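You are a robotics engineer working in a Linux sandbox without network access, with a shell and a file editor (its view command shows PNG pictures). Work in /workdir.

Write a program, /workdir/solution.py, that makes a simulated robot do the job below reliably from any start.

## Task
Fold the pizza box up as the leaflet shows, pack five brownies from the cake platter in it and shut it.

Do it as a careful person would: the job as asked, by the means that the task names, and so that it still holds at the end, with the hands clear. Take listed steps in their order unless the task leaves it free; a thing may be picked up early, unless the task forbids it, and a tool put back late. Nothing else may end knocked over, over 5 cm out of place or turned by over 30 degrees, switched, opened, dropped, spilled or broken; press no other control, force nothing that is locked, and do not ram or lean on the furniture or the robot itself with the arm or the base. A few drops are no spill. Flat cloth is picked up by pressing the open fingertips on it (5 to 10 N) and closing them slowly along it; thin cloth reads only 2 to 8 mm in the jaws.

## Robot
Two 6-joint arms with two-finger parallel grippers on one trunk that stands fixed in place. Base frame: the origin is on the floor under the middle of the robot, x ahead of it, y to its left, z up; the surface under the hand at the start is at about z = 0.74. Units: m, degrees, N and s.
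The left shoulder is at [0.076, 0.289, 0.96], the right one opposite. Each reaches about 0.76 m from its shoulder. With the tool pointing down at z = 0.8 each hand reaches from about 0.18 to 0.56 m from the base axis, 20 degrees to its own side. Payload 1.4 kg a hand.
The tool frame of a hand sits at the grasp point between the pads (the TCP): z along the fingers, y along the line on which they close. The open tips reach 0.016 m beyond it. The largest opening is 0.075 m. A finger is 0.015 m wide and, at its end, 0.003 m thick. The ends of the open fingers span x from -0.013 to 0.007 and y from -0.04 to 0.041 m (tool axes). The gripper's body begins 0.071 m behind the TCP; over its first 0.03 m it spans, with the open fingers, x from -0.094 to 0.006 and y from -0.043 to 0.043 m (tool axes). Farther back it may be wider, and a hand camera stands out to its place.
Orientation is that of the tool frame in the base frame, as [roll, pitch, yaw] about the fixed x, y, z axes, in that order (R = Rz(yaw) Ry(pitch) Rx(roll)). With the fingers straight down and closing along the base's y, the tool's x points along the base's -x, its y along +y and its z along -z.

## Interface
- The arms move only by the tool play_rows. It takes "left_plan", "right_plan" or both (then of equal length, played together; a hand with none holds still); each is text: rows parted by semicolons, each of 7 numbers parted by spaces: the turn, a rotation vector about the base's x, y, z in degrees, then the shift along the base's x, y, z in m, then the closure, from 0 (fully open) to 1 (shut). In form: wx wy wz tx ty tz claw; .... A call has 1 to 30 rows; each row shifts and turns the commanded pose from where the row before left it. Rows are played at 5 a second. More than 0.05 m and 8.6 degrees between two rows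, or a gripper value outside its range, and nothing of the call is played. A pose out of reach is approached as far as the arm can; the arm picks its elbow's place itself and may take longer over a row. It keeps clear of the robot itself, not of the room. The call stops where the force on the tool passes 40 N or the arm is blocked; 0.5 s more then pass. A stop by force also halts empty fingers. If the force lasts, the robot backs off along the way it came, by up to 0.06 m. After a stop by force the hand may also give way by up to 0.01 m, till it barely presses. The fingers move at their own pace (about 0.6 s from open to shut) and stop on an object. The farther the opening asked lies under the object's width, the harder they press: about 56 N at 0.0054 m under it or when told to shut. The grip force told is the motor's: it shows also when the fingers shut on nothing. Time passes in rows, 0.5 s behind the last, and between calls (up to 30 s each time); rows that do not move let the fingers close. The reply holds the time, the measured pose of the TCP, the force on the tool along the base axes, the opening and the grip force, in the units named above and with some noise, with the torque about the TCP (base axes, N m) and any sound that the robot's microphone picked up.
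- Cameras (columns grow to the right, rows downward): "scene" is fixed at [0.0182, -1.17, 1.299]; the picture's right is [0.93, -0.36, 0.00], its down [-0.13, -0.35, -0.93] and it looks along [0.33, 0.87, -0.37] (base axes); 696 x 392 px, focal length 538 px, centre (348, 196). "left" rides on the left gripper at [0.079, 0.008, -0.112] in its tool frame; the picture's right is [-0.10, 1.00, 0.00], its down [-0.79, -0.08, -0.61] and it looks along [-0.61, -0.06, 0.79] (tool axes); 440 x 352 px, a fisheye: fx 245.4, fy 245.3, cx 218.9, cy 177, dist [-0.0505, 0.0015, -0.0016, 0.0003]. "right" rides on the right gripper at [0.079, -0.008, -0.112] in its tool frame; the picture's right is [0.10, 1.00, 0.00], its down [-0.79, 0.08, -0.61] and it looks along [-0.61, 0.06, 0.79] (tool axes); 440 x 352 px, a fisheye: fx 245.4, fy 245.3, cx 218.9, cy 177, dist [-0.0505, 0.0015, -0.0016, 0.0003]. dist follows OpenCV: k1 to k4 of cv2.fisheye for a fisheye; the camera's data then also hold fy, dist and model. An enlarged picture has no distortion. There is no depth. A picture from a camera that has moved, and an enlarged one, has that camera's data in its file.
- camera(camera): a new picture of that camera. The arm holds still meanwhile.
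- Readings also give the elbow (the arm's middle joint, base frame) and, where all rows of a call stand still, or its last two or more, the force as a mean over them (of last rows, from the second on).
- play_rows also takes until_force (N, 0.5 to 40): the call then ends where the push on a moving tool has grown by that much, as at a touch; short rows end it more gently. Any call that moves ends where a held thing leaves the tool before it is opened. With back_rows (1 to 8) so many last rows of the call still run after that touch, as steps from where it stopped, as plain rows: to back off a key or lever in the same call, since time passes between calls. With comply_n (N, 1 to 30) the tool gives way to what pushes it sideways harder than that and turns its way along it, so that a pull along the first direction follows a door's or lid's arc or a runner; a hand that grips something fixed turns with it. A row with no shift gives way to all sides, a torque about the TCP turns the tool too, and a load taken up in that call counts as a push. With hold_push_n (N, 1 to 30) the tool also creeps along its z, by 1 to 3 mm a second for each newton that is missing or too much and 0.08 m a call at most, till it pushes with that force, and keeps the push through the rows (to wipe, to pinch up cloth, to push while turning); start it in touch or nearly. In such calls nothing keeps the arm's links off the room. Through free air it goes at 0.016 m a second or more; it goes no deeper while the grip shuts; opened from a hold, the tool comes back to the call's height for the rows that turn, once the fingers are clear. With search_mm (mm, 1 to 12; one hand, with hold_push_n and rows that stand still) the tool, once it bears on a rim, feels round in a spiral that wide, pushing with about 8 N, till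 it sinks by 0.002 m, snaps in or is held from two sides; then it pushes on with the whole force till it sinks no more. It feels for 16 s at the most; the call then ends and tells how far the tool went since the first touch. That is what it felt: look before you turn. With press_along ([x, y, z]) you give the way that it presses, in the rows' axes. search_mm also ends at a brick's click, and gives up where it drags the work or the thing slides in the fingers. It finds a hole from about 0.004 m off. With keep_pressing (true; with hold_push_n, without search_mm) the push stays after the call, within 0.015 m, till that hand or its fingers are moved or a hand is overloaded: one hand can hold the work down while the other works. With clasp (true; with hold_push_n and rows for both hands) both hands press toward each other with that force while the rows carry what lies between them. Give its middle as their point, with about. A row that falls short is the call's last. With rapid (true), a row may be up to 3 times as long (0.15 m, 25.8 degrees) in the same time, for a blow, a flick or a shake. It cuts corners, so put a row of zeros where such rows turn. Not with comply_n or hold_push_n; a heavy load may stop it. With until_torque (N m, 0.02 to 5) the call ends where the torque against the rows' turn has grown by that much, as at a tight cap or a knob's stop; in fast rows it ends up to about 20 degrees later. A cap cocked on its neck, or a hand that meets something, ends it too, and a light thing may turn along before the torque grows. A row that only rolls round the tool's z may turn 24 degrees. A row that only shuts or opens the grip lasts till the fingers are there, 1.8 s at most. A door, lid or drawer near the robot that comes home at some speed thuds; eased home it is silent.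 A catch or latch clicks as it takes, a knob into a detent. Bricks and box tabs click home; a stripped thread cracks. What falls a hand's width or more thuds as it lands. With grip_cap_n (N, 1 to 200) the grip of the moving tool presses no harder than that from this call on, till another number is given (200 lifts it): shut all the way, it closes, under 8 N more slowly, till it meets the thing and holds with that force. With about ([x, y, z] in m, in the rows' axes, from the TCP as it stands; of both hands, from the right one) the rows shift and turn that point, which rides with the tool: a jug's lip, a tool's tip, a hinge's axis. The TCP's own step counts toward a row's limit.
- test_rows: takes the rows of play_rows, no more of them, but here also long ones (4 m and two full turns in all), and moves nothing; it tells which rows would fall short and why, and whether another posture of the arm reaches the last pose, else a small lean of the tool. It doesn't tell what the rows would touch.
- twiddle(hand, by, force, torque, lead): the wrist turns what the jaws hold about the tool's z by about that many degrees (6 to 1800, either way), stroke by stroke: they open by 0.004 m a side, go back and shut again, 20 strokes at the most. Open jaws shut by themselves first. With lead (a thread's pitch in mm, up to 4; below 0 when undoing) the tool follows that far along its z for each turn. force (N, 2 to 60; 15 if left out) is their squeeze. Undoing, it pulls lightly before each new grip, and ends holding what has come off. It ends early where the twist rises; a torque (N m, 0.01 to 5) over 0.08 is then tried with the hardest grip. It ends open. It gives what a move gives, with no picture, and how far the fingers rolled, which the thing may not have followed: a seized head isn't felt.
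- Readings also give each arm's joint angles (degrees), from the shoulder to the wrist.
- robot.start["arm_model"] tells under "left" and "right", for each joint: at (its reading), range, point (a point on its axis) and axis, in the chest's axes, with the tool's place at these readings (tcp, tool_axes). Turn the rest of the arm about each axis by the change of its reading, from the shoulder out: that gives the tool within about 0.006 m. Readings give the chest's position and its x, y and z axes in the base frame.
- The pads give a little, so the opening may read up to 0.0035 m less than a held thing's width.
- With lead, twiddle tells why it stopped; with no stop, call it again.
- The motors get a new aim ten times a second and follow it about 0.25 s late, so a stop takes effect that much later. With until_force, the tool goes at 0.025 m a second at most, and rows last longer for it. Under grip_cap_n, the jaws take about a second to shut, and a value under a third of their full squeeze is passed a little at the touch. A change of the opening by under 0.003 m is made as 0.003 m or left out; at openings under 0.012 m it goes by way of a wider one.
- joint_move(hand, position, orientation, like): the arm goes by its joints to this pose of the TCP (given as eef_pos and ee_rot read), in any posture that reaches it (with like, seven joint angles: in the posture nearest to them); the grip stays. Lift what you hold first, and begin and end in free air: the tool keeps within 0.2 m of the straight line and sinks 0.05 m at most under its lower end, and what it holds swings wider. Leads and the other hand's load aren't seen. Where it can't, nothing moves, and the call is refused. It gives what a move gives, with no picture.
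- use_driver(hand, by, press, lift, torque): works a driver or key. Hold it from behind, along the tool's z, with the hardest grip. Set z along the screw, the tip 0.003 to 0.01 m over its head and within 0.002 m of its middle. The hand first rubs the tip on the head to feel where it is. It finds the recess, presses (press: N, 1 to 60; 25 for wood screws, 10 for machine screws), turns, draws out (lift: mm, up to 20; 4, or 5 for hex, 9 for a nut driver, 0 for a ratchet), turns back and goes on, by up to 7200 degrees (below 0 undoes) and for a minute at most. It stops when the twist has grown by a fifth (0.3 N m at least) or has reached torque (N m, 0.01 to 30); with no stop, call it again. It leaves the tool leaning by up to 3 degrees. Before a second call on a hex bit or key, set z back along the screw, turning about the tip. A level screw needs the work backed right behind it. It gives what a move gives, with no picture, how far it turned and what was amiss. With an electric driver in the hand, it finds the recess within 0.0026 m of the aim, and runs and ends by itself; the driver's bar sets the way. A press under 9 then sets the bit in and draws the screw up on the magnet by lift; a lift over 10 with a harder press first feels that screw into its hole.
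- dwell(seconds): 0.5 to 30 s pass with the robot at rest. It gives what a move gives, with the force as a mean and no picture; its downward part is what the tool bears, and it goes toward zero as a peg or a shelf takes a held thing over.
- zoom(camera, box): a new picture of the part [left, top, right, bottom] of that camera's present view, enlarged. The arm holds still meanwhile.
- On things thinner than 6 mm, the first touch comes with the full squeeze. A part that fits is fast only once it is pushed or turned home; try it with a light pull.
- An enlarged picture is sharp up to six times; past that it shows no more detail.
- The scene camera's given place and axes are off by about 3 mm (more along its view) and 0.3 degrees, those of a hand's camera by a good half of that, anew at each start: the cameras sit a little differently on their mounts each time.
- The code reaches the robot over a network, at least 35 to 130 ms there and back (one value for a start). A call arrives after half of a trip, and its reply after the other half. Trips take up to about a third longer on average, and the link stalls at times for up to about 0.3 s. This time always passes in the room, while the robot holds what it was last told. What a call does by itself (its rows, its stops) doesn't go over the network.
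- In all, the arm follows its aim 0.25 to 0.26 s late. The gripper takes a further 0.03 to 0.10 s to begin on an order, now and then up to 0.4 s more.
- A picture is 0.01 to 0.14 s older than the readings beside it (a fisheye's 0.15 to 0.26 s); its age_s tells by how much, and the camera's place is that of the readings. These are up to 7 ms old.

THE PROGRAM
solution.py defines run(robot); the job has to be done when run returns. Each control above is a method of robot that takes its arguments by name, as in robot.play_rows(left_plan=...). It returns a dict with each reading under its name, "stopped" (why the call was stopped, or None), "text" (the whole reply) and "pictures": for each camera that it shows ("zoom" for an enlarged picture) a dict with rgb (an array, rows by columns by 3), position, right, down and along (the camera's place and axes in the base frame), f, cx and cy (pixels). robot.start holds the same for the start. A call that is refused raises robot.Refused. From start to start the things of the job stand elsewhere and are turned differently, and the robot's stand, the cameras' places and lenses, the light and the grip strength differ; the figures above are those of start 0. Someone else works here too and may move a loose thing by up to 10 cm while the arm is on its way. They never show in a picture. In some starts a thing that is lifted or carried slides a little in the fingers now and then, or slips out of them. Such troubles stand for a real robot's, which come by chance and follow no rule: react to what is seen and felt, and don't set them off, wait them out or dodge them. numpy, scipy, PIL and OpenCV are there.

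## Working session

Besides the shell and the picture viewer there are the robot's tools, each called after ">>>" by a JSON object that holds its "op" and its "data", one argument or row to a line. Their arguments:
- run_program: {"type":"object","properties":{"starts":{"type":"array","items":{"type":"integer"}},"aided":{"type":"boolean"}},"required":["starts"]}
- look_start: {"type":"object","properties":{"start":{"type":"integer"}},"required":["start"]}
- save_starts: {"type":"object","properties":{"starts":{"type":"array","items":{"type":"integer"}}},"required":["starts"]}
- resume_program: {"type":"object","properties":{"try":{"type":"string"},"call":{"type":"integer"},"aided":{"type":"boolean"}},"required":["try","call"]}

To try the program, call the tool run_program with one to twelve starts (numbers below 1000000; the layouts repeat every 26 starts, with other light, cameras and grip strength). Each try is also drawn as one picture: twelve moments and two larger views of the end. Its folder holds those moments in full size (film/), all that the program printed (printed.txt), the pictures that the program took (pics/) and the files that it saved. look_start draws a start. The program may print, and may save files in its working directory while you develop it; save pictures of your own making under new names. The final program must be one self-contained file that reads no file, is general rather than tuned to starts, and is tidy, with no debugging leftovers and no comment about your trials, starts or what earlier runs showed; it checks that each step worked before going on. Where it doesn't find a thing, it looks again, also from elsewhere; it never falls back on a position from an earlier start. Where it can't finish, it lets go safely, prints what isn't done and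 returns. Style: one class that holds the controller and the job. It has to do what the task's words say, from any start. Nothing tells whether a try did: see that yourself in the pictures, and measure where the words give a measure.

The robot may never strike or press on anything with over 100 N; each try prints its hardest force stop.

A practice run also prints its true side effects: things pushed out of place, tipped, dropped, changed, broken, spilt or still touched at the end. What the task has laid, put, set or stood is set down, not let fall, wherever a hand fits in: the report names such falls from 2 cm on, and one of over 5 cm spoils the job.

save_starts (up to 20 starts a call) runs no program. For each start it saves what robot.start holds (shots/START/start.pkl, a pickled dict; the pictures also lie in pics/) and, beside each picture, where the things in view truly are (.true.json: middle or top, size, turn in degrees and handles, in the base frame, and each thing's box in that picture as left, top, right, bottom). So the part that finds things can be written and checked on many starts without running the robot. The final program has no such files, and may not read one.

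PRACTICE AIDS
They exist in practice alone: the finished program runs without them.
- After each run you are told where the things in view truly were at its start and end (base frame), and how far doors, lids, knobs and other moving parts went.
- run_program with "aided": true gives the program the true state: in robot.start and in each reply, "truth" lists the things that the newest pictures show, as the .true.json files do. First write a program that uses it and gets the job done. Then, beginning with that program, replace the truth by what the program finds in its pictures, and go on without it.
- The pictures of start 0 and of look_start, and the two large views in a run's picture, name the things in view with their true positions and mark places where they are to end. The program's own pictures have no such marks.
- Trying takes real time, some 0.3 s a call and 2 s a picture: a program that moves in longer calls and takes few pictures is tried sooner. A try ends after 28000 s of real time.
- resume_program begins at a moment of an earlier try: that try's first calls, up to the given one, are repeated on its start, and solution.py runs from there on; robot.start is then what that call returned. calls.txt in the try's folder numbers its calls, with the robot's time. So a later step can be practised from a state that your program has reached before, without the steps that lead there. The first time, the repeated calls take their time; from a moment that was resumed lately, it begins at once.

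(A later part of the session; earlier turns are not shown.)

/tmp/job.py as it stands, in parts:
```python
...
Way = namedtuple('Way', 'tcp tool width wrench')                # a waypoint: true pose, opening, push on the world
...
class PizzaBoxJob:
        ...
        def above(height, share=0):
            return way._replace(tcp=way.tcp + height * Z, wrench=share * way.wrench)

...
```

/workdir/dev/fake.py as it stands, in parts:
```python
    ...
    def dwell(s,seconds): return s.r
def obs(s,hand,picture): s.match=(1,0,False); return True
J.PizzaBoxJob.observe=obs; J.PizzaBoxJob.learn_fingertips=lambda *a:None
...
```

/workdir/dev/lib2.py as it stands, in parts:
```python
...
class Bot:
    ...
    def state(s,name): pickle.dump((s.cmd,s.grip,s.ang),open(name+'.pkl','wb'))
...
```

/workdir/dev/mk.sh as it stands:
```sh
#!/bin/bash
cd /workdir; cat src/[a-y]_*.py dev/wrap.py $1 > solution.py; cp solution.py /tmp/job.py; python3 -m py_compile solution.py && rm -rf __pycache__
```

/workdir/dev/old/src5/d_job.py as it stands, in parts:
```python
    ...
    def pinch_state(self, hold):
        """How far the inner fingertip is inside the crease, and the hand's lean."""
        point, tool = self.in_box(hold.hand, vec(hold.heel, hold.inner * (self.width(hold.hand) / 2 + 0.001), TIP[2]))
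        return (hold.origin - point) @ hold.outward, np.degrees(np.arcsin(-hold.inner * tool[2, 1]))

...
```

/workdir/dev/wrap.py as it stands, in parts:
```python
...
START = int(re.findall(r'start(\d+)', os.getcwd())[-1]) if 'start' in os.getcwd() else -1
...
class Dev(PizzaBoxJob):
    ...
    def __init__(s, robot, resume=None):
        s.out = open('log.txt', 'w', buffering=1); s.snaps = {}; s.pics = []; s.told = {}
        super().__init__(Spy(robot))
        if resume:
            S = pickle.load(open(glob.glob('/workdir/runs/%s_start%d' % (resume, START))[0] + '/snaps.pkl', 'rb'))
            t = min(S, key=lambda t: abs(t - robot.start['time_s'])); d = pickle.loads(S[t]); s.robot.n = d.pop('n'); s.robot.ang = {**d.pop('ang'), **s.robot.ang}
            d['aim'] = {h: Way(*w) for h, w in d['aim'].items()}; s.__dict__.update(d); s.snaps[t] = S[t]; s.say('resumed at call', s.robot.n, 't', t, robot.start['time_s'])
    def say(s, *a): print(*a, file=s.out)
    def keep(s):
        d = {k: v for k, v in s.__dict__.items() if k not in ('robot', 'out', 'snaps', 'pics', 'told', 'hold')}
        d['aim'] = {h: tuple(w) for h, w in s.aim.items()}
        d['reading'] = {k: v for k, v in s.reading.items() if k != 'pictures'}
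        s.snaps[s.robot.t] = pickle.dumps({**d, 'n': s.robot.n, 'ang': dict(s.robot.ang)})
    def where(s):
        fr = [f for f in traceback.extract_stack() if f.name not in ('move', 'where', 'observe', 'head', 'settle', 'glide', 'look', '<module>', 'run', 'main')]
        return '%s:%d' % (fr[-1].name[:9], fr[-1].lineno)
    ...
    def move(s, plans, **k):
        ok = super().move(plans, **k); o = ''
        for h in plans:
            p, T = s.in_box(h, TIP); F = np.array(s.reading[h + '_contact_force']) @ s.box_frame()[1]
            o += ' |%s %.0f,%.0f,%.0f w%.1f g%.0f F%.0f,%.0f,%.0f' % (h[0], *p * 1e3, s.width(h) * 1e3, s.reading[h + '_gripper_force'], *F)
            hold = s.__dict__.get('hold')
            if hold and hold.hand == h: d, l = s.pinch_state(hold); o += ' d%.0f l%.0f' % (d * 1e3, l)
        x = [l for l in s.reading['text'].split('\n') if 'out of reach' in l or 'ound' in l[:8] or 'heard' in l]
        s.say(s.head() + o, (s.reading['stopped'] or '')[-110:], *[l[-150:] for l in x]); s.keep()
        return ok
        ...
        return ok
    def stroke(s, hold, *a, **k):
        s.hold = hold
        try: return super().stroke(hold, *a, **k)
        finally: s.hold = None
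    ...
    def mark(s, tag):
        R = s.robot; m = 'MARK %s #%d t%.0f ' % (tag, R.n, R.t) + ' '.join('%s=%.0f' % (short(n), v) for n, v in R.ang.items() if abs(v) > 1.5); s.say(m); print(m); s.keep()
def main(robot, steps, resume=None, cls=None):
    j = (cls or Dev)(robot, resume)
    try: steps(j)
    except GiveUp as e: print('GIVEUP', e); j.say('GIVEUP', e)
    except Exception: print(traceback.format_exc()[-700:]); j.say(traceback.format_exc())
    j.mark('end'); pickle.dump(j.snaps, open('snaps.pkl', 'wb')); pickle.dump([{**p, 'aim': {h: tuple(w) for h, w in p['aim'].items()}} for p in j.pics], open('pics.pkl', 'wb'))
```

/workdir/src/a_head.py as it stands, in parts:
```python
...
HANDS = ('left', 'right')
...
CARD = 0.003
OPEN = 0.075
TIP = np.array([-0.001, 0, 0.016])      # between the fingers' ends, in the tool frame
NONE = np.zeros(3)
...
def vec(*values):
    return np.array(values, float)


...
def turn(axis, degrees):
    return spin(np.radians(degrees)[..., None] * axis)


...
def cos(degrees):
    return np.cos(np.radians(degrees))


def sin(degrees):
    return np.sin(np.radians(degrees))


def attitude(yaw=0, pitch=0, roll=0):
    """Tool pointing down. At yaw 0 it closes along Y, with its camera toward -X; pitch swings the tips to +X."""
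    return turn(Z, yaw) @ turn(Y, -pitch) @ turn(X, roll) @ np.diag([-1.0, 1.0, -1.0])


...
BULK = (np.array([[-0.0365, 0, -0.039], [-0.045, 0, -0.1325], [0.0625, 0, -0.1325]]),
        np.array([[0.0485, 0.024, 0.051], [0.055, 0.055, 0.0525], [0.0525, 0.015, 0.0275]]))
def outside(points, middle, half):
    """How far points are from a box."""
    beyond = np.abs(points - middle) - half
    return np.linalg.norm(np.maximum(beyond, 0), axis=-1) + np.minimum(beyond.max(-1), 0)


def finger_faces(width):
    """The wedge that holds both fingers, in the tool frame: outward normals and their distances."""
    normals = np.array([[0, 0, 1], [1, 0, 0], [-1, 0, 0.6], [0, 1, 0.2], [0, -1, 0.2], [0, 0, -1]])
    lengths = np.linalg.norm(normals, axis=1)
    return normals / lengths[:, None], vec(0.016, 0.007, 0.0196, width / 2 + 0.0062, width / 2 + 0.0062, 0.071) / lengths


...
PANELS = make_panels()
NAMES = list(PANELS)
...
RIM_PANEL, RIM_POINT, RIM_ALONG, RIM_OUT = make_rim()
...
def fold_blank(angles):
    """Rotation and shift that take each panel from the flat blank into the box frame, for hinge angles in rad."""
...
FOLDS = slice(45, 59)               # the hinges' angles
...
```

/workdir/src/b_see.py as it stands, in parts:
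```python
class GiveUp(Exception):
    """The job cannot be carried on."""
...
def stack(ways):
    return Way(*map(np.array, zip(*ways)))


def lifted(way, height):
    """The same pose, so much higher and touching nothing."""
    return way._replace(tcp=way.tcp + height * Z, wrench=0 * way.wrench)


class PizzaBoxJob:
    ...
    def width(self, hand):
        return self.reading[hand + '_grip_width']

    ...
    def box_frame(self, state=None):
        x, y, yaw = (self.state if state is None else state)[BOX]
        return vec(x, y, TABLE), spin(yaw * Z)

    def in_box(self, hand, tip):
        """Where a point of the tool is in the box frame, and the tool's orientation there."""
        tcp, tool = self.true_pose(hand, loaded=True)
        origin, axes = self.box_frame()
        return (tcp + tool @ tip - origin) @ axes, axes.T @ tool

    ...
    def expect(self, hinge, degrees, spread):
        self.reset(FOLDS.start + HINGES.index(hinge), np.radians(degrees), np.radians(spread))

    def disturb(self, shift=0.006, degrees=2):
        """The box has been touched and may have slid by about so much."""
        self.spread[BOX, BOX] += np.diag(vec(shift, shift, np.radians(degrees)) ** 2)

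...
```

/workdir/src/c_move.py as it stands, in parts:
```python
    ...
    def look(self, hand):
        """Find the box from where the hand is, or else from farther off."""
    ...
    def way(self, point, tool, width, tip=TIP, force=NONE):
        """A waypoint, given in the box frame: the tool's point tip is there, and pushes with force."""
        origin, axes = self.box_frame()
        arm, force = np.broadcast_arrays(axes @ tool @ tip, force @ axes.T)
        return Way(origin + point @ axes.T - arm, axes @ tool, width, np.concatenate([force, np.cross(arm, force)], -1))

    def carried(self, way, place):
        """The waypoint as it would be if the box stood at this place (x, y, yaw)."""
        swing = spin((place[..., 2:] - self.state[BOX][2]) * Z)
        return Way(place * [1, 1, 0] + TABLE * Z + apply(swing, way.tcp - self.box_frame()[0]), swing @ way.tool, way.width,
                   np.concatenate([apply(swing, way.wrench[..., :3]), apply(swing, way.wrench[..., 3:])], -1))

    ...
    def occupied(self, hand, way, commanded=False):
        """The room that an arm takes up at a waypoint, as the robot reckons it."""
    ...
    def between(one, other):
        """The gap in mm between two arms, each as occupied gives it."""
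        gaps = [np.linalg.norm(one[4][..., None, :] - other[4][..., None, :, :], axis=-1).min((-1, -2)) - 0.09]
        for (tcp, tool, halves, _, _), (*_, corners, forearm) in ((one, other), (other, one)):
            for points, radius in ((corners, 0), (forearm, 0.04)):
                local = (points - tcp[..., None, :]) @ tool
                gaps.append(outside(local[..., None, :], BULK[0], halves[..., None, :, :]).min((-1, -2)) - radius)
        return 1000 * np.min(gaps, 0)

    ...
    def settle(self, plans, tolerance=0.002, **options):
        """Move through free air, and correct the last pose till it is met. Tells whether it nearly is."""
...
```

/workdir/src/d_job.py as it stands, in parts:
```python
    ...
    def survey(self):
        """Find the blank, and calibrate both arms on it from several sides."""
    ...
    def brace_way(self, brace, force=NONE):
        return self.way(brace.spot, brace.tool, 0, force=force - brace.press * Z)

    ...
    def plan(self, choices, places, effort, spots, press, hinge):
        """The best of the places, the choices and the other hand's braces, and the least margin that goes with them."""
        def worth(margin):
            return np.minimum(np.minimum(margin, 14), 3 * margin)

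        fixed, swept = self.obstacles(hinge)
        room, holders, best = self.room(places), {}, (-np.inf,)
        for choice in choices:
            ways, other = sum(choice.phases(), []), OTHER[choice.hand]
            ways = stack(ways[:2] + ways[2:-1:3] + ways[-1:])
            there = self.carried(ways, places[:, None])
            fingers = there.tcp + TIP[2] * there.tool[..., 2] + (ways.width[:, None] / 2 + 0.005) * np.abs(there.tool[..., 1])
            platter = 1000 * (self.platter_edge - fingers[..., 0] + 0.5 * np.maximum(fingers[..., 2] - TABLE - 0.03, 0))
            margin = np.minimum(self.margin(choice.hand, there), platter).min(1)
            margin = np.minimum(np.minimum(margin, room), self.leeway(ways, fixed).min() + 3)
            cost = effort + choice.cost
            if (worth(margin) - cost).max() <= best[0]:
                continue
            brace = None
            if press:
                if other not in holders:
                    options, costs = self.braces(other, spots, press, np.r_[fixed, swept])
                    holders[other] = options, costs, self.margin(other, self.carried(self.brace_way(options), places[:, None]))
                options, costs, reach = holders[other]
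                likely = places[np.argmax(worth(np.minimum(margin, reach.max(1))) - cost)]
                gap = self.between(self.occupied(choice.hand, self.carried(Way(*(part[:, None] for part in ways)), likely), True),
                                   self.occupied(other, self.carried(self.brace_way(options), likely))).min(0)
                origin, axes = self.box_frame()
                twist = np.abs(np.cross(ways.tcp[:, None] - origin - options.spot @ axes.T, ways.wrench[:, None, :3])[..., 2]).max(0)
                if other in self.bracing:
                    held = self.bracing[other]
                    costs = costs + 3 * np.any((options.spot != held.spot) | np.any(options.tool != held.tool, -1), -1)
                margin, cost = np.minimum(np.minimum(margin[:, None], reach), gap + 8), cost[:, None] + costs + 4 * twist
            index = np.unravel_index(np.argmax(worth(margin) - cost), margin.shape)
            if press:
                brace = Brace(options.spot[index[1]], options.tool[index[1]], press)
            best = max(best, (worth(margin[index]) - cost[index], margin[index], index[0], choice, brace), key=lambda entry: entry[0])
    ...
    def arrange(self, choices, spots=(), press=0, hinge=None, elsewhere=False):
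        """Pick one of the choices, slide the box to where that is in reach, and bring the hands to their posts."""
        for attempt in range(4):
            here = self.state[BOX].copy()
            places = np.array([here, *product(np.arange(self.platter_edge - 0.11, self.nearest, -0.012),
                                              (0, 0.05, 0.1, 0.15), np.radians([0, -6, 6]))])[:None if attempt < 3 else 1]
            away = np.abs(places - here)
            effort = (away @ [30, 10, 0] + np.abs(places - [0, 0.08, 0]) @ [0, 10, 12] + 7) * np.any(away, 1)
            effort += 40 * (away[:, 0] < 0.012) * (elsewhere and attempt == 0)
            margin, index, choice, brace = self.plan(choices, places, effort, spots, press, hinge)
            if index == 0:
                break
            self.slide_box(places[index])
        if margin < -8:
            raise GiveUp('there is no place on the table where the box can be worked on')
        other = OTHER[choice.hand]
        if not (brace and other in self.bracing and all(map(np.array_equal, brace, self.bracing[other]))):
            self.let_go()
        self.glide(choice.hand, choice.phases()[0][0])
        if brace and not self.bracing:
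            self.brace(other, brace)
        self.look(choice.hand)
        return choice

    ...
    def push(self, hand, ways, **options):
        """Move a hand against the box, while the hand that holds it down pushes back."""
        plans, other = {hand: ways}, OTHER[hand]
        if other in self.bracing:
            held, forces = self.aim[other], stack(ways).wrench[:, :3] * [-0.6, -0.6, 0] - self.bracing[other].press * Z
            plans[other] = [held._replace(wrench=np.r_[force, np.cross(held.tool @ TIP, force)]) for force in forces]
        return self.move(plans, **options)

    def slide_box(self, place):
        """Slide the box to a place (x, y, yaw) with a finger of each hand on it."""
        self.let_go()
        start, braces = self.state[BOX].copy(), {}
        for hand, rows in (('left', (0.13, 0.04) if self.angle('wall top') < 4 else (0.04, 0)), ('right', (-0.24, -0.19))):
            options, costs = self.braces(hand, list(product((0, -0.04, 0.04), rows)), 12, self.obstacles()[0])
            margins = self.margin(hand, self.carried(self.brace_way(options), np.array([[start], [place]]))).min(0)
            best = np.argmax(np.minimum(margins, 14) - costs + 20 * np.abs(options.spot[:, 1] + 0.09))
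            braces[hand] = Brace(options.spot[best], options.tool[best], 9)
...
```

```bash
cd /workdir; python3 - <<'EOF'
s=open('/workdir/src/d_job.py').read()
old=s[s.index("                gap = self.between(self.occupied(choice.hand, self.carried(Way("):s.index("                origin, axes = self.box_frame()\n                twist")]
new='''                worker = self.occupied(choice.hand, self.carried(Way(*(part[:, None] for part in ways)), likely), True)
                holder = self.carried(self.brace_way(options), likely)
                gap = np.minimum(self.between(worker, self.occupied(other, holder)).min(0), self.between(
                    [part[[0, -1]] for part in worker], self.occupied(other, lifted(holder, 0.09))).min(0))
'''
s=s.replace(old,new)
open('/workdir/src/d_job.py','w').write(s)
EOF
cat > src/e_two.py <<'EOF'

    # ------------------------------------------------------------ folding a panel that lies on the table

    GRAB, LEAN, SLANT, CRUSH = 8, 6, 25, 18

    def crease_phases(self, hinge, along, tool, bend):
        """Waypoints for the outer finger: above the panel's edge, down beside it, over with it, and back."""
        panel, start = PANELS[hinge], max(self.angle(hinge), 0)
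        out, origin = panel.outward, panel.hinge + along * np.abs(np.cross(panel.outward, Z)) + CARD / 2 * Z
        radius = 0.055 if hinge == 'wall top' else ((panel.outline - panel.hinge) @ out).max()
        tool = turn(np.cross(Z, out), self.LEAN) @ tool
        tip = vec(-0.001, np.sign(tool[:, 1] @ out) * OPEN / 2, TIP[2])
        deep = 0.27 * radius
        first = np.clip(radius * sin(start) - 0.006, CARD / 2, deep)

        def at(angle, force=NONE, off=0.0, up=0.0):
            radial, back = cos(angle) * out + sin(angle) * Z, sin(angle) * out - cos(angle) * Z
            overlap = np.interp(angle, (50, 85), (first, deep))
            point = origin + radius * radial + CARD / 2 * sin(angle) * back
            point = point - overlap * (radial if angle > 84 else Z + sin(self.LEAN) * out) + off * out + up * Z
            return self.way(point, tool, OPEN, tip, force)

        def force(angle):
            radial, back = cos(angle) * out + sin(angle) * Z, sin(angle) * out - cos(angle) * Z
            turning = np.interp(angle, (0, 60, 90, 130, 160), (3.5, 3.5, 5, 6, self.CRUSH if 'side' in hinge else 8))
            slant = np.interp(angle, (0, 50, 84, 100), (np.degrees(np.arcsin(3.5 / self.GRAB)), 50, 84, 90))
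            return -turning * (back + radial * cos(slant) / sin(slant))

        flat = radius * sin(start) < 0.008
        rest = min(0.62 * (bend - 15), bend - 25)
        return [[at(start, off=0.008, up=0.085), at(start, off=0.008, up=first + 0.01)],
                [at(start, off=0.008, up=0.004), at(start, off=0.008), at(start, -3 * flat * Z, 0.008)],
                [at(start, flat * (force(start) @ out * out * share - 1.5 * Z)) for share in (0.3, 0.7, 1)]
                + [at(angle, force(angle)) for angle in np.linspace(start, bend, int((bend - start) / 9) + 2)],
                [at(angle, force(angle) * 0.3) for angle in np.linspace(bend - 8, rest, 4)]
                + [at(rest, off=0.01), at(rest, off=0.01, up=0.07)]]

    def crease(self, hinge, span, spots, goal, bend):
        """Fold a panel over, far enough for it to spring back to goal."""
        idle = 0
        for _ in range(5):
            before, sideways = self.angle(hinge), PANELS[hinge].outward[0] != 0
            choices = [Choice(0.1 * abs(pitch) + 10 * abs(along), hand,
                              partial(self.crease_phases, hinge, along, attitude(yaw + 90 * sideways, pitch), bend))
                       for along, hand, yaw, pitch in product(span, HANDS, (0, 180), (0,) if before < 12 else (0, 15, -15))]
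            choice = self.arrange(choices, spots, 24, hinge, elsewhere=idle == 2)
            hand, (above, down, over, back) = choice.hand, choice.phases()
            if self.settle({hand: above[1:]}, 0.003) and self.move({hand: down}, step=0.012):
                self.stroke(hand, over)
            self.push(hand, back[:-1])
            self.settle({hand: back[-1:]}, 0.03)
            rest = max(0.62 * (bend - 15), before)
            self.expect(hinge, (before + rest) / 2, max((rest - before) / 4, 6))
            self.disturb(0.005, 2)
            self.look(hand)
            if self.angle(hinge) > goal:
                return
            idle = idle % 2 + 1 if self.angle(hinge) < before + 3 else 0
        raise GiveUp('the %s does not stay up' % hinge)

    def stroke(self, hand, over):
        self.push(hand, over, still=2)

    # ------------------------------------------------------------ the ears

    def behind(self, hinge, angle, spot, tool, off=0.0, push=0.0):
        """The waypoint at which the shut fingers touch the back of a panel, their tip by a spot of the flat blank."""
        folds, number = self.state[FOLDS].copy(), NAMES.index(hinge)
        folds[number - 1] = np.radians(angle)
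        rotation, shift = (part[number] for part in fold_blank(folds))
        tip, back = rotation @ spot + shift, -rotation[:, 2]
        normals, distances = finger_faces(0)
        edge = (RIM_POINT[RIM_PANEL == number] @ rotation.T + shift - tip) @ tool + TIP
        rates = normals @ (back @ tool)
        crossings = (edge @ normals.T - distances) / np.where(np.abs(rates) < 1e-6, 1e-6, rates)
        enter, leave = np.where(rates > -1e-6, crossings, -1).max(1), np.where(rates > -1e-6, 1, crossings).min(1)
        clear = max([np.abs(back @ tool) @ vec(0.008, 0.003, 0), *leave[leave > enter]])
        return self.way(tip + (clear + CARD / 2 + off) * back, tool, 0, force=-push * back)

    def ear_phases(self, ear, tool, bend):
        """Waypoints to come down behind an ear, to push it over till it is bent so far, and to let it spring back."""
        panel, start = PANELS[ear], self.angle(ear)
        spot = panel.hinge + 0.04 * panel.outward + 0.002 * np.sign(panel.hinge[0]) * X
        down = self.behind(ear, start, spot, tool, 0.012)
        back = [self.behind(ear, bend - less, spot, tool, less / 8000) for less in (20, 40, 60)]
        return [[lifted(down, 0.075), lifted(down, 0.04), down],
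                [self.behind(ear, angle, spot, tool, push=1.5 * (angle - start) / (bend - start))
                 for angle in np.linspace(start, bend, int((bend - start) / 12) + 2)],
                back + [lifted(back[-1], 0.08)]]

    def fold_ear(self, ear, bend):
        """Fold an ear in, with the fingers turned to lie flat on it at the end."""
        across, along = np.sign(PANELS[ear].hinge[:2])
        choices = [Choice(0.2 * pitch + 0.05 * (60 - yaw), 'left' if along > 0 else 'right',
                          partial(self.ear_phases, ear, turn(Y, -pitch) @ attitude(yaw * across * along), bend))
                   for pitch, yaw in product((0, 15, 30), (60, 30, 0))]
        choice = self.arrange(choices, [(x, -along * y) for y in (0.04, 0.07, 0.135) for x in (0, -0.03)], 14, ear)
        hand, (down, over, back) = choice.hand, choice.phases()
        if self.settle({hand: down[1:2]}, 0.004) and self.move({hand: down[2:]}, step=0.02):
            self.move({hand: over}, still=2)
        self.settle({hand: back}, 0.03)
        self.expect(ear, 0.6 * (bend - 15), 12)
        self.expect(PANELS[ear].parent, self.angle(PANELS[ear].parent) - 2, 4)
        self.disturb(0.003, 1)
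        self.look(hand)

    def fold_sides(self):
        for side, k in (('far', 1), ('near', -1)):
            self.crease(side + ' side', (0, 0.04, -0.04, 0.075, -0.075),
                        list(product((0.02 * k, -0.02 * k, -0.06 * k), (-0.125, -0.08, -0.04, 0, 0.04, 0.08))), 80, 168)
EOF
python3 - <<'EOF'
s=open('/workdir/dev/wrap.py').read()
a=s.index("    def stroke(s, hold"); b=s.index("    def slide_box")
s=s[:a]+'''    def plan(s, choices, places, *a):
        import time; t = time.process_time(); m, i, c, b = r = super().plan(choices, places, *a); A = c.phases.args
        eul = lambda T: Rotation.from_matrix(T @ np.diag([-1., 1, -1])).as_euler('zxy', degrees=True).round()
        s.say('PLAN m%.0f place%s %s' % (m, (places[i] * [1e3, 1e3, 57.3]).round() if i else '-', c.hand[0]), *[eul(x) if np.ndim(x) == 2 else x for x in A], *((b.spot[:2] * 1e3, eul(b.tool)) if b else ()), 'cpu%.1f' % (time.process_time() - t)); return r
'''+s[b:]
s=s.replace("""            hold = s.__dict__.get('hold')
            if hold and hold.hand == h: d, l = s.pinch_state(hold); o += ' d%.0f l%.0f' % (d * 1e3, l)
""","")
s=s.replace("p, T = s.in_box(h, TIP);","p, T = s.in_box(h, TIP + (s.FINGER(h) if hasattr(s, 'FINGER') else 0));")
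s=s.replace("'settle', 'glide', 'look',","'settle', 'glide', 'look', 'push',")
s=s.replace("d['aim'] = {h: tuple(w) for h, w in s.aim.items()}\n","d['aim'] = {h: tuple(w) for h, w in s.aim.items()}; d['bracing'] = {h: tuple(w) for h, w in s.bracing.items()}\n")
s=s.replace("s.__dict__.update(d);","d['bracing'] = {h: Brace(*w) for h, w in d.get('bracing', {}).items()}; s.__dict__.update(d);")
s=s.replace("'told', 'hold')","'told', 'hold', 'out_dir')")
open('/workdir/dev/wrap.py','w').write(s)
EOF
cat > /tmp/e.py <<'EOF'
class D2(Dev):
    out_dir=None
    def FINGER(s,h):
        if s.out_dir is None or s.width(h)<0.06: return 0
        T=s.in_box(h,TIP)[1]; return np.sign(T[:,1]@s.out_dir)*s.width(h)/2*Y
    def crease(s,hinge,*a):
        s.out_dir=PANELS[hinge].outward; super().crease(hinge,*a); s.out_dir=None; s.mark(hinge)
    def stroke(s,hand,over):
        s.push(hand,over[:8]) and s.push(hand,over[8:18]) and (len(over)<=18 or s.push(hand,over[18:],still=2))
def steps(j):
    j.GRAB={1:8,4:11,6:11,20:14,13:8,9:11}.get(START%26,11)
    j.survey(); j.fold_sides()
def run(robot): main(robot,steps,cls=D2)
EOF
dev/mk.sh /tmp/e.py; cat > /tmp/dry.py <<'EOF'
import sys,re
src=open('/workdir/dev/fake.py').read()
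EOF
sed -i 's/^def obs(s,hand,picture): s.match=(1,0,False); return True/def obs(s,hand,picture):\n    s.match=(1,0,False)\n    for h in J.HINGES:\n        if s.doubt(h)>8: s.expect(h,25 if h=="wall top" else 95 if h=="flap" else 90,2)\n    return True/' dev/fake.py
for s in 1 6 13; do python3 dev/fake.py $s; grep -v SEE /tmp/dry/log.txt | grep -E "PLAN|SLIDE|GIVE|Error|File" | cut -c1-200; done
```

```text
MARK far side #26 t38 
MARK near side #47 t68 
MARK end #47 t68 
cpu 17.932444913
PLAN m11 place- r far side -0.075 [90.  0.  0.] 168 [-20.  80.] [45.  0.  0.] cpu6.1
PLAN m14 place[374.   0.   0.] l near side 0.04 [-90.   0.   0.] 168 [  20. -125.] [0. 0. 0.] cpu5.5
SLIDE to 374,0,0
PLAN m14 place- l near side 0.04 [-90.   0.   0.] 168 [  20. -125.] [0. 0. 0.] cpu5.4
MARK far side #34 t48 
MARK near side #55 t79 
MARK end #55 t79 
cpu 22.006365861
PLAN m15 place[290.   0.   0.] r far side -0.075 [90.  0.  0.] 168 [-20.  80.] [45.  0.  0.] cpu7.6
SLIDE to 290,0,0
PLAN m15 place- r far side -0.075 [90.  0.  0.] 168 [-20.  80.] [45.  0.  0.] cpu5.3
PLAN m7 place[362.  50.  -6.] l near side 0.075 [-90.   0.   0.] 168 [-20. -80.] [ 0. 18.  0.] cpu4.6
SLIDE to 362,50,-6
PLAN m7 place- l near side 0.075 [-90.   0.   0.] 168 [-20. -80.] [ 0. 18.  0.] cpu3.6
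MARK far side #34 t50 
MARK near side #47 t71 
MARK end #47 t71 
cpu 14.185255843
PLAN m0 place[424. 150.   6.] l far side 0.075 [-90.   0.   0.] 168 [-60. -80.] [0. 0. 0.] cpu4.1
SLIDE to 424,150,6
PLAN m0 place- l far side 0.075 [-90.   0.   0.] 168 [-60. -80.] [0. 0. 0.] cpu3.4
PLAN m9 place- r near side -0.075 [90.  0.  0.] 168 [20. 80.] [0. 0. 0.] cpu5.7
```

```bash
cd /workdir; python3 -m cProfile -o /tmp/prof dev/fake.py 1 >/dev/null; python3 -c "
import pstats; pstats.Stats('/tmp/prof').sort_stats('cumtime').print_stats('job.py',14)" | tail -18 | cut -c1-130; cat /tmp/dry/log.txt | cut -c1-150 | sed -n 18,36p
```

```text
   ncalls  tottime  percall  cumtime  percall filename:lineno(function)
        1    0.000    0.000   18.093   18.093 /tmp/job.py:1089(run)
        1    0.001    0.001   18.093   18.093 /tmp/job.py:1071(main)
        1    0.000    0.000   18.083   18.083 /tmp/job.py:1086(steps)
        1    0.000    0.000   17.662   17.662 /tmp/job.py:992(fold_sides)
        2    0.000    0.000   17.662    8.831 /tmp/job.py:1082(crease)
        2    0.000    0.000   17.662    8.831 /tmp/job.py:923(crease)
        2    0.000    0.000   17.274    8.637 /tmp/job.py:799(arrange)
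        3    0.000    0.000   17.010    5.670 /tmp/job.py:1060(plan)
        3    0.054    0.018   17.006    5.669 /tmp/job.py:758(plan)
      492    3.929    0.008   11.897    0.024 /tmp/job.py:91(outside)
       72    0.647    0.009   10.713    0.149 /tmp/job.py:600(between)
       68    0.446    0.007    4.495    0.066 /tmp/job.py:580(margin)
     1561    1.020    0.001    2.541    0.002 /tmp/job.py:104(forward)
      666    0.051    0.000    1.680    0.003 /tmp/job.py:572(motor_angles)


#17 t25 brace:827  |l -46,117,-40 w0.0 g0 F0,-0,-0 
#18 t25 arrange:820  SEE r ok 1.00 0  est 340,0,-4.0 
#19 t27 crease:933  |r 156,-75,12 w75.0 g0 F1,-1,0 
#20 t28 crease:933  |r 150,-76,-11 w75.0 g0 F1,-1,0 
#21 t30 stroke:1085  |r 99,-83,25 w75.0 g0 F1,-1,0 |l -18,110,-39 w0.0 g0 F0,-0,-0 
#22 t33 stroke:1085  |r 33,-87,20 w75.0 g0 F1,-1,0 |l -19,110,-39 w0.0 g0 F0,-0,-0 
#23 t35 stroke:1085  |r -1,-93,-36 w75.0 g0 F1,-1,0 |l -25,112,-39 w0.0 g0 F0,-0,-0 
#24 t37 crease:935  |r 105,-75,39 w75.0 g0 F1,-1,0 |l -46,117,-40 w0.0 g0 F0,-0,-0 
#25 t38 crease:936  |r 105,-75,109 w75.0 g0 F1,-1,0 
#26 t38 crease:940  SEE r ok 1.00 0  est 340,0,-4.0 fS~90(0)±2
MARK far side #26 t38 
PLAN m14 place[374.   0.   0.] l near side 0.04 [-90.   0.   0.] 168 [  20. -125.] [0. 0. 0.] cpu5.9
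SLIDE to 374,0,0
#27 t40 let_go:836  |l -45,114,60 w0.0 g0 F0,-0,-0 
#28 t43 slide_box:863  |l 0,130,28 w0.0 g0 F0,-0,-0 |r 1,-240,28 w0.0 g0 F1,-1,0 
#29 t44 slide_box:864  |l -5,135,-13 w0.0 g0 F0,-0,-0 |r -2,-243,-8 w0.0 g0 F1,-1,0 
#30 t46 slide_box:874  |l 34,133,-10 w0.0 g0 F0,-0,-0 |r 43,-241,-6 w0.0 g0 F1,-1,0 
#31 t47 slide_box:879  |l -38,150,-14 w0.0 g0 F0,-0,-0 |r -48,-250,-10 w0.0 g0 F1,-1,0 
#32 t49 slide_box:879  |l 29,120,-9 w0.0 g0 F0,-0,-0 |r 45,-235,-5 w0.0 g0 F1,-1,0 
```

```bash
cd /workdir; python3 - <<'EOF'
s=open('src/a_head.py').read()
s=s.replace("""    beyond = np.abs(points - middle) - half
    return np.linalg.norm(np.maximum(beyond, 0), axis=-1) + np.minimum(beyond.max(-1), 0)
""","""    x, y, z = (np.abs(points[..., k] - middle[..., k]) - half[..., k] for k in range(3))
    return np.sqrt(sum(np.maximum(part, 0) ** 2 for part in (x, y, z))) + np.minimum(np.maximum(np.maximum(x, y), z), 0)
""")
open('src/a_head.py','w').write(s)
s=open('src/c_move.py').read()
s=s.replace("""                local = (points - tcp[..., None, :]) @ tool
                gaps.append(outside(local[..., None, :], BULK[0], halves[..., None, :, :]).min((-1, -2)) - radius)
""","""                local = (points - tcp[..., None, :]) @ tool
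                gaps += [outside(local, middle, halves[..., k, None, :]).min(-1) - radius for k, middle in enumerate(BULK[0])]
""")
open('src/c_move.py','w').write(s)
s=open('src/d_job.py').read()
s=s.replace("ways = stack(ways[:2] + ways[2:-1:3] + ways[-1:])","ways = stack(ways[:1] + ways[3:-1:4] + ways[-1:])")
s=s.replace("""            if (worth(margin) - cost).max() <= best[0]:""","""            if (worth(margin) - cost).max() <= best[0] + (4 if press else 0):""")
s=s.replace("""            margin, index, choice, brace = self.plan(choices, places, effort, spots, press, hinge)
""","""            margin, index, choice, brace = self.plan(choices, places[:1], effort[:1], spots, press, hinge)
            if margin < (3 if attempt else 9) or effort[0]:
                margin, index, choice, brace = self.plan(choices, places, effort, spots, press, hinge)
""")
open('src/d_job.py','w').write(s)
EOF
dev/mk.sh /tmp/e.py; for s in 1 4 20 9; do python3 dev/fake.py $s | tail -1; grep -v SEE /tmp/dry/log.txt | grep -E "PLAN|SLIDE|GIVE|Error|File" | cut -c1-200; done
```

```text
cpu 5.681279865
PLAN m11 place- r far side -0.075 [90.  0.  0.] 168 [-20.  80.] [45.  0.  0.] cpu0.8
PLAN m-15 place- l near side 0.075 [-90.   0.   0.] 168 [-20. -80.] [0. 0. 0.] cpu0.6
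PLAN m14 place[374.   0.   0.] l near side 0 [-90.   0.   0.] 168 [ -20. -125.] [ 0. 18.  0.] cpu2.4
SLIDE to 374,0,0
PLAN m14 place- l near side 0 [-90.   0.   0.] 168 [ -20. -125.] [ 0. 18.  0.] cpu0.9
cpu 7.079436021
PLAN m-61 place- l far side 0.04 [90.  0.  0.] 168 [-60.   0.] [  0.   0. -18.] cpu0.4
PLAN m5 place[434. 150.   6.] l far side 0.075 [90.  0.  0.] 168 [ -20. -125.] [0. 0. 0.] cpu1.2
SLIDE to 434,150,6
PLAN m5 place- l far side 0.075 [90.  0.  0.] 168 [ -20. -125.] [0. 0. 0.] cpu0.6
PLAN m5 place- l near side 0.075 [-90.   0.   0.] 168 [ -20. -125.] [0. 0. 0.] cpu1.0
PLAN m15 place[434. 100.   0.] r near side -0.075 [90.  0.  0.] 168 [-20.  40.] [  0. -30.   0.] cpu1.9
SLIDE to 434,100,0
PLAN m15 place- r near side -0.075 [90.  0.  0.] 168 [-20.  40.] [  0. -30.   0.] cpu0.9
cpu 10.047622180000001
PLAN m-7 place- l far side 0 [-90.   0.   0.] 168 [-60.  40.] [ 90.   0. -18.] cpu0.4
PLAN m0 place[299.  50.  -6.] r far side -0.04 [90.  0.  0.] 168 [-20.  80.] [  0. -18.   0.] cpu2.2
SLIDE to 299,50,-6
PLAN m0 place- r far side -0.04 [90.  0.  0.] 168 [-20.  80.] [  0. -18.   0.] cpu0.8
PLAN m0 place- r far side -0.04 [90.  0.  0.] 168 [-20.  80.] [  0. -18.   0.] cpu2.4
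PLAN m-36 place- l near side 0 [90.  0.  0.] 168 [20.  0.] [-45.   0.   0.] cpu0.3
PLAN m16 place[371.   0.   0.] l near side 0 [-90.   0.   0.] 168 [ -20. -125.] [ 0. 30.  0.] cpu2.1
SLIDE to 371,0,0
PLAN m14 place- l near side 0 [-90.   0.   0.] 168 [ -20. -125.] [ 0. 18.  0.] cpu1.0
cpu 4.86618044
PLAN m14 place- l far side 0.04 [-90.   0.   0.] 168 [ -20. -125.] [0. 0. 0.] cpu0.6
PLAN m-16 place- l near side -0.075 [-90.   0.   0.] 168 [  60. -125.] [-90.  18.   0.] cpu0.5
PLAN m15 place[373.  50.  -6.] r near side -0.04 [90.  0.  0.] 168 [-20.  80.] [  0. -30.   0.] cpu1.9
SLIDE to 373,50,-6
PLAN m15 place- r near side -0.04 [90.  0.  0.] 168 [-20.  80.] [  0. -30.   0.] cpu0.9
```

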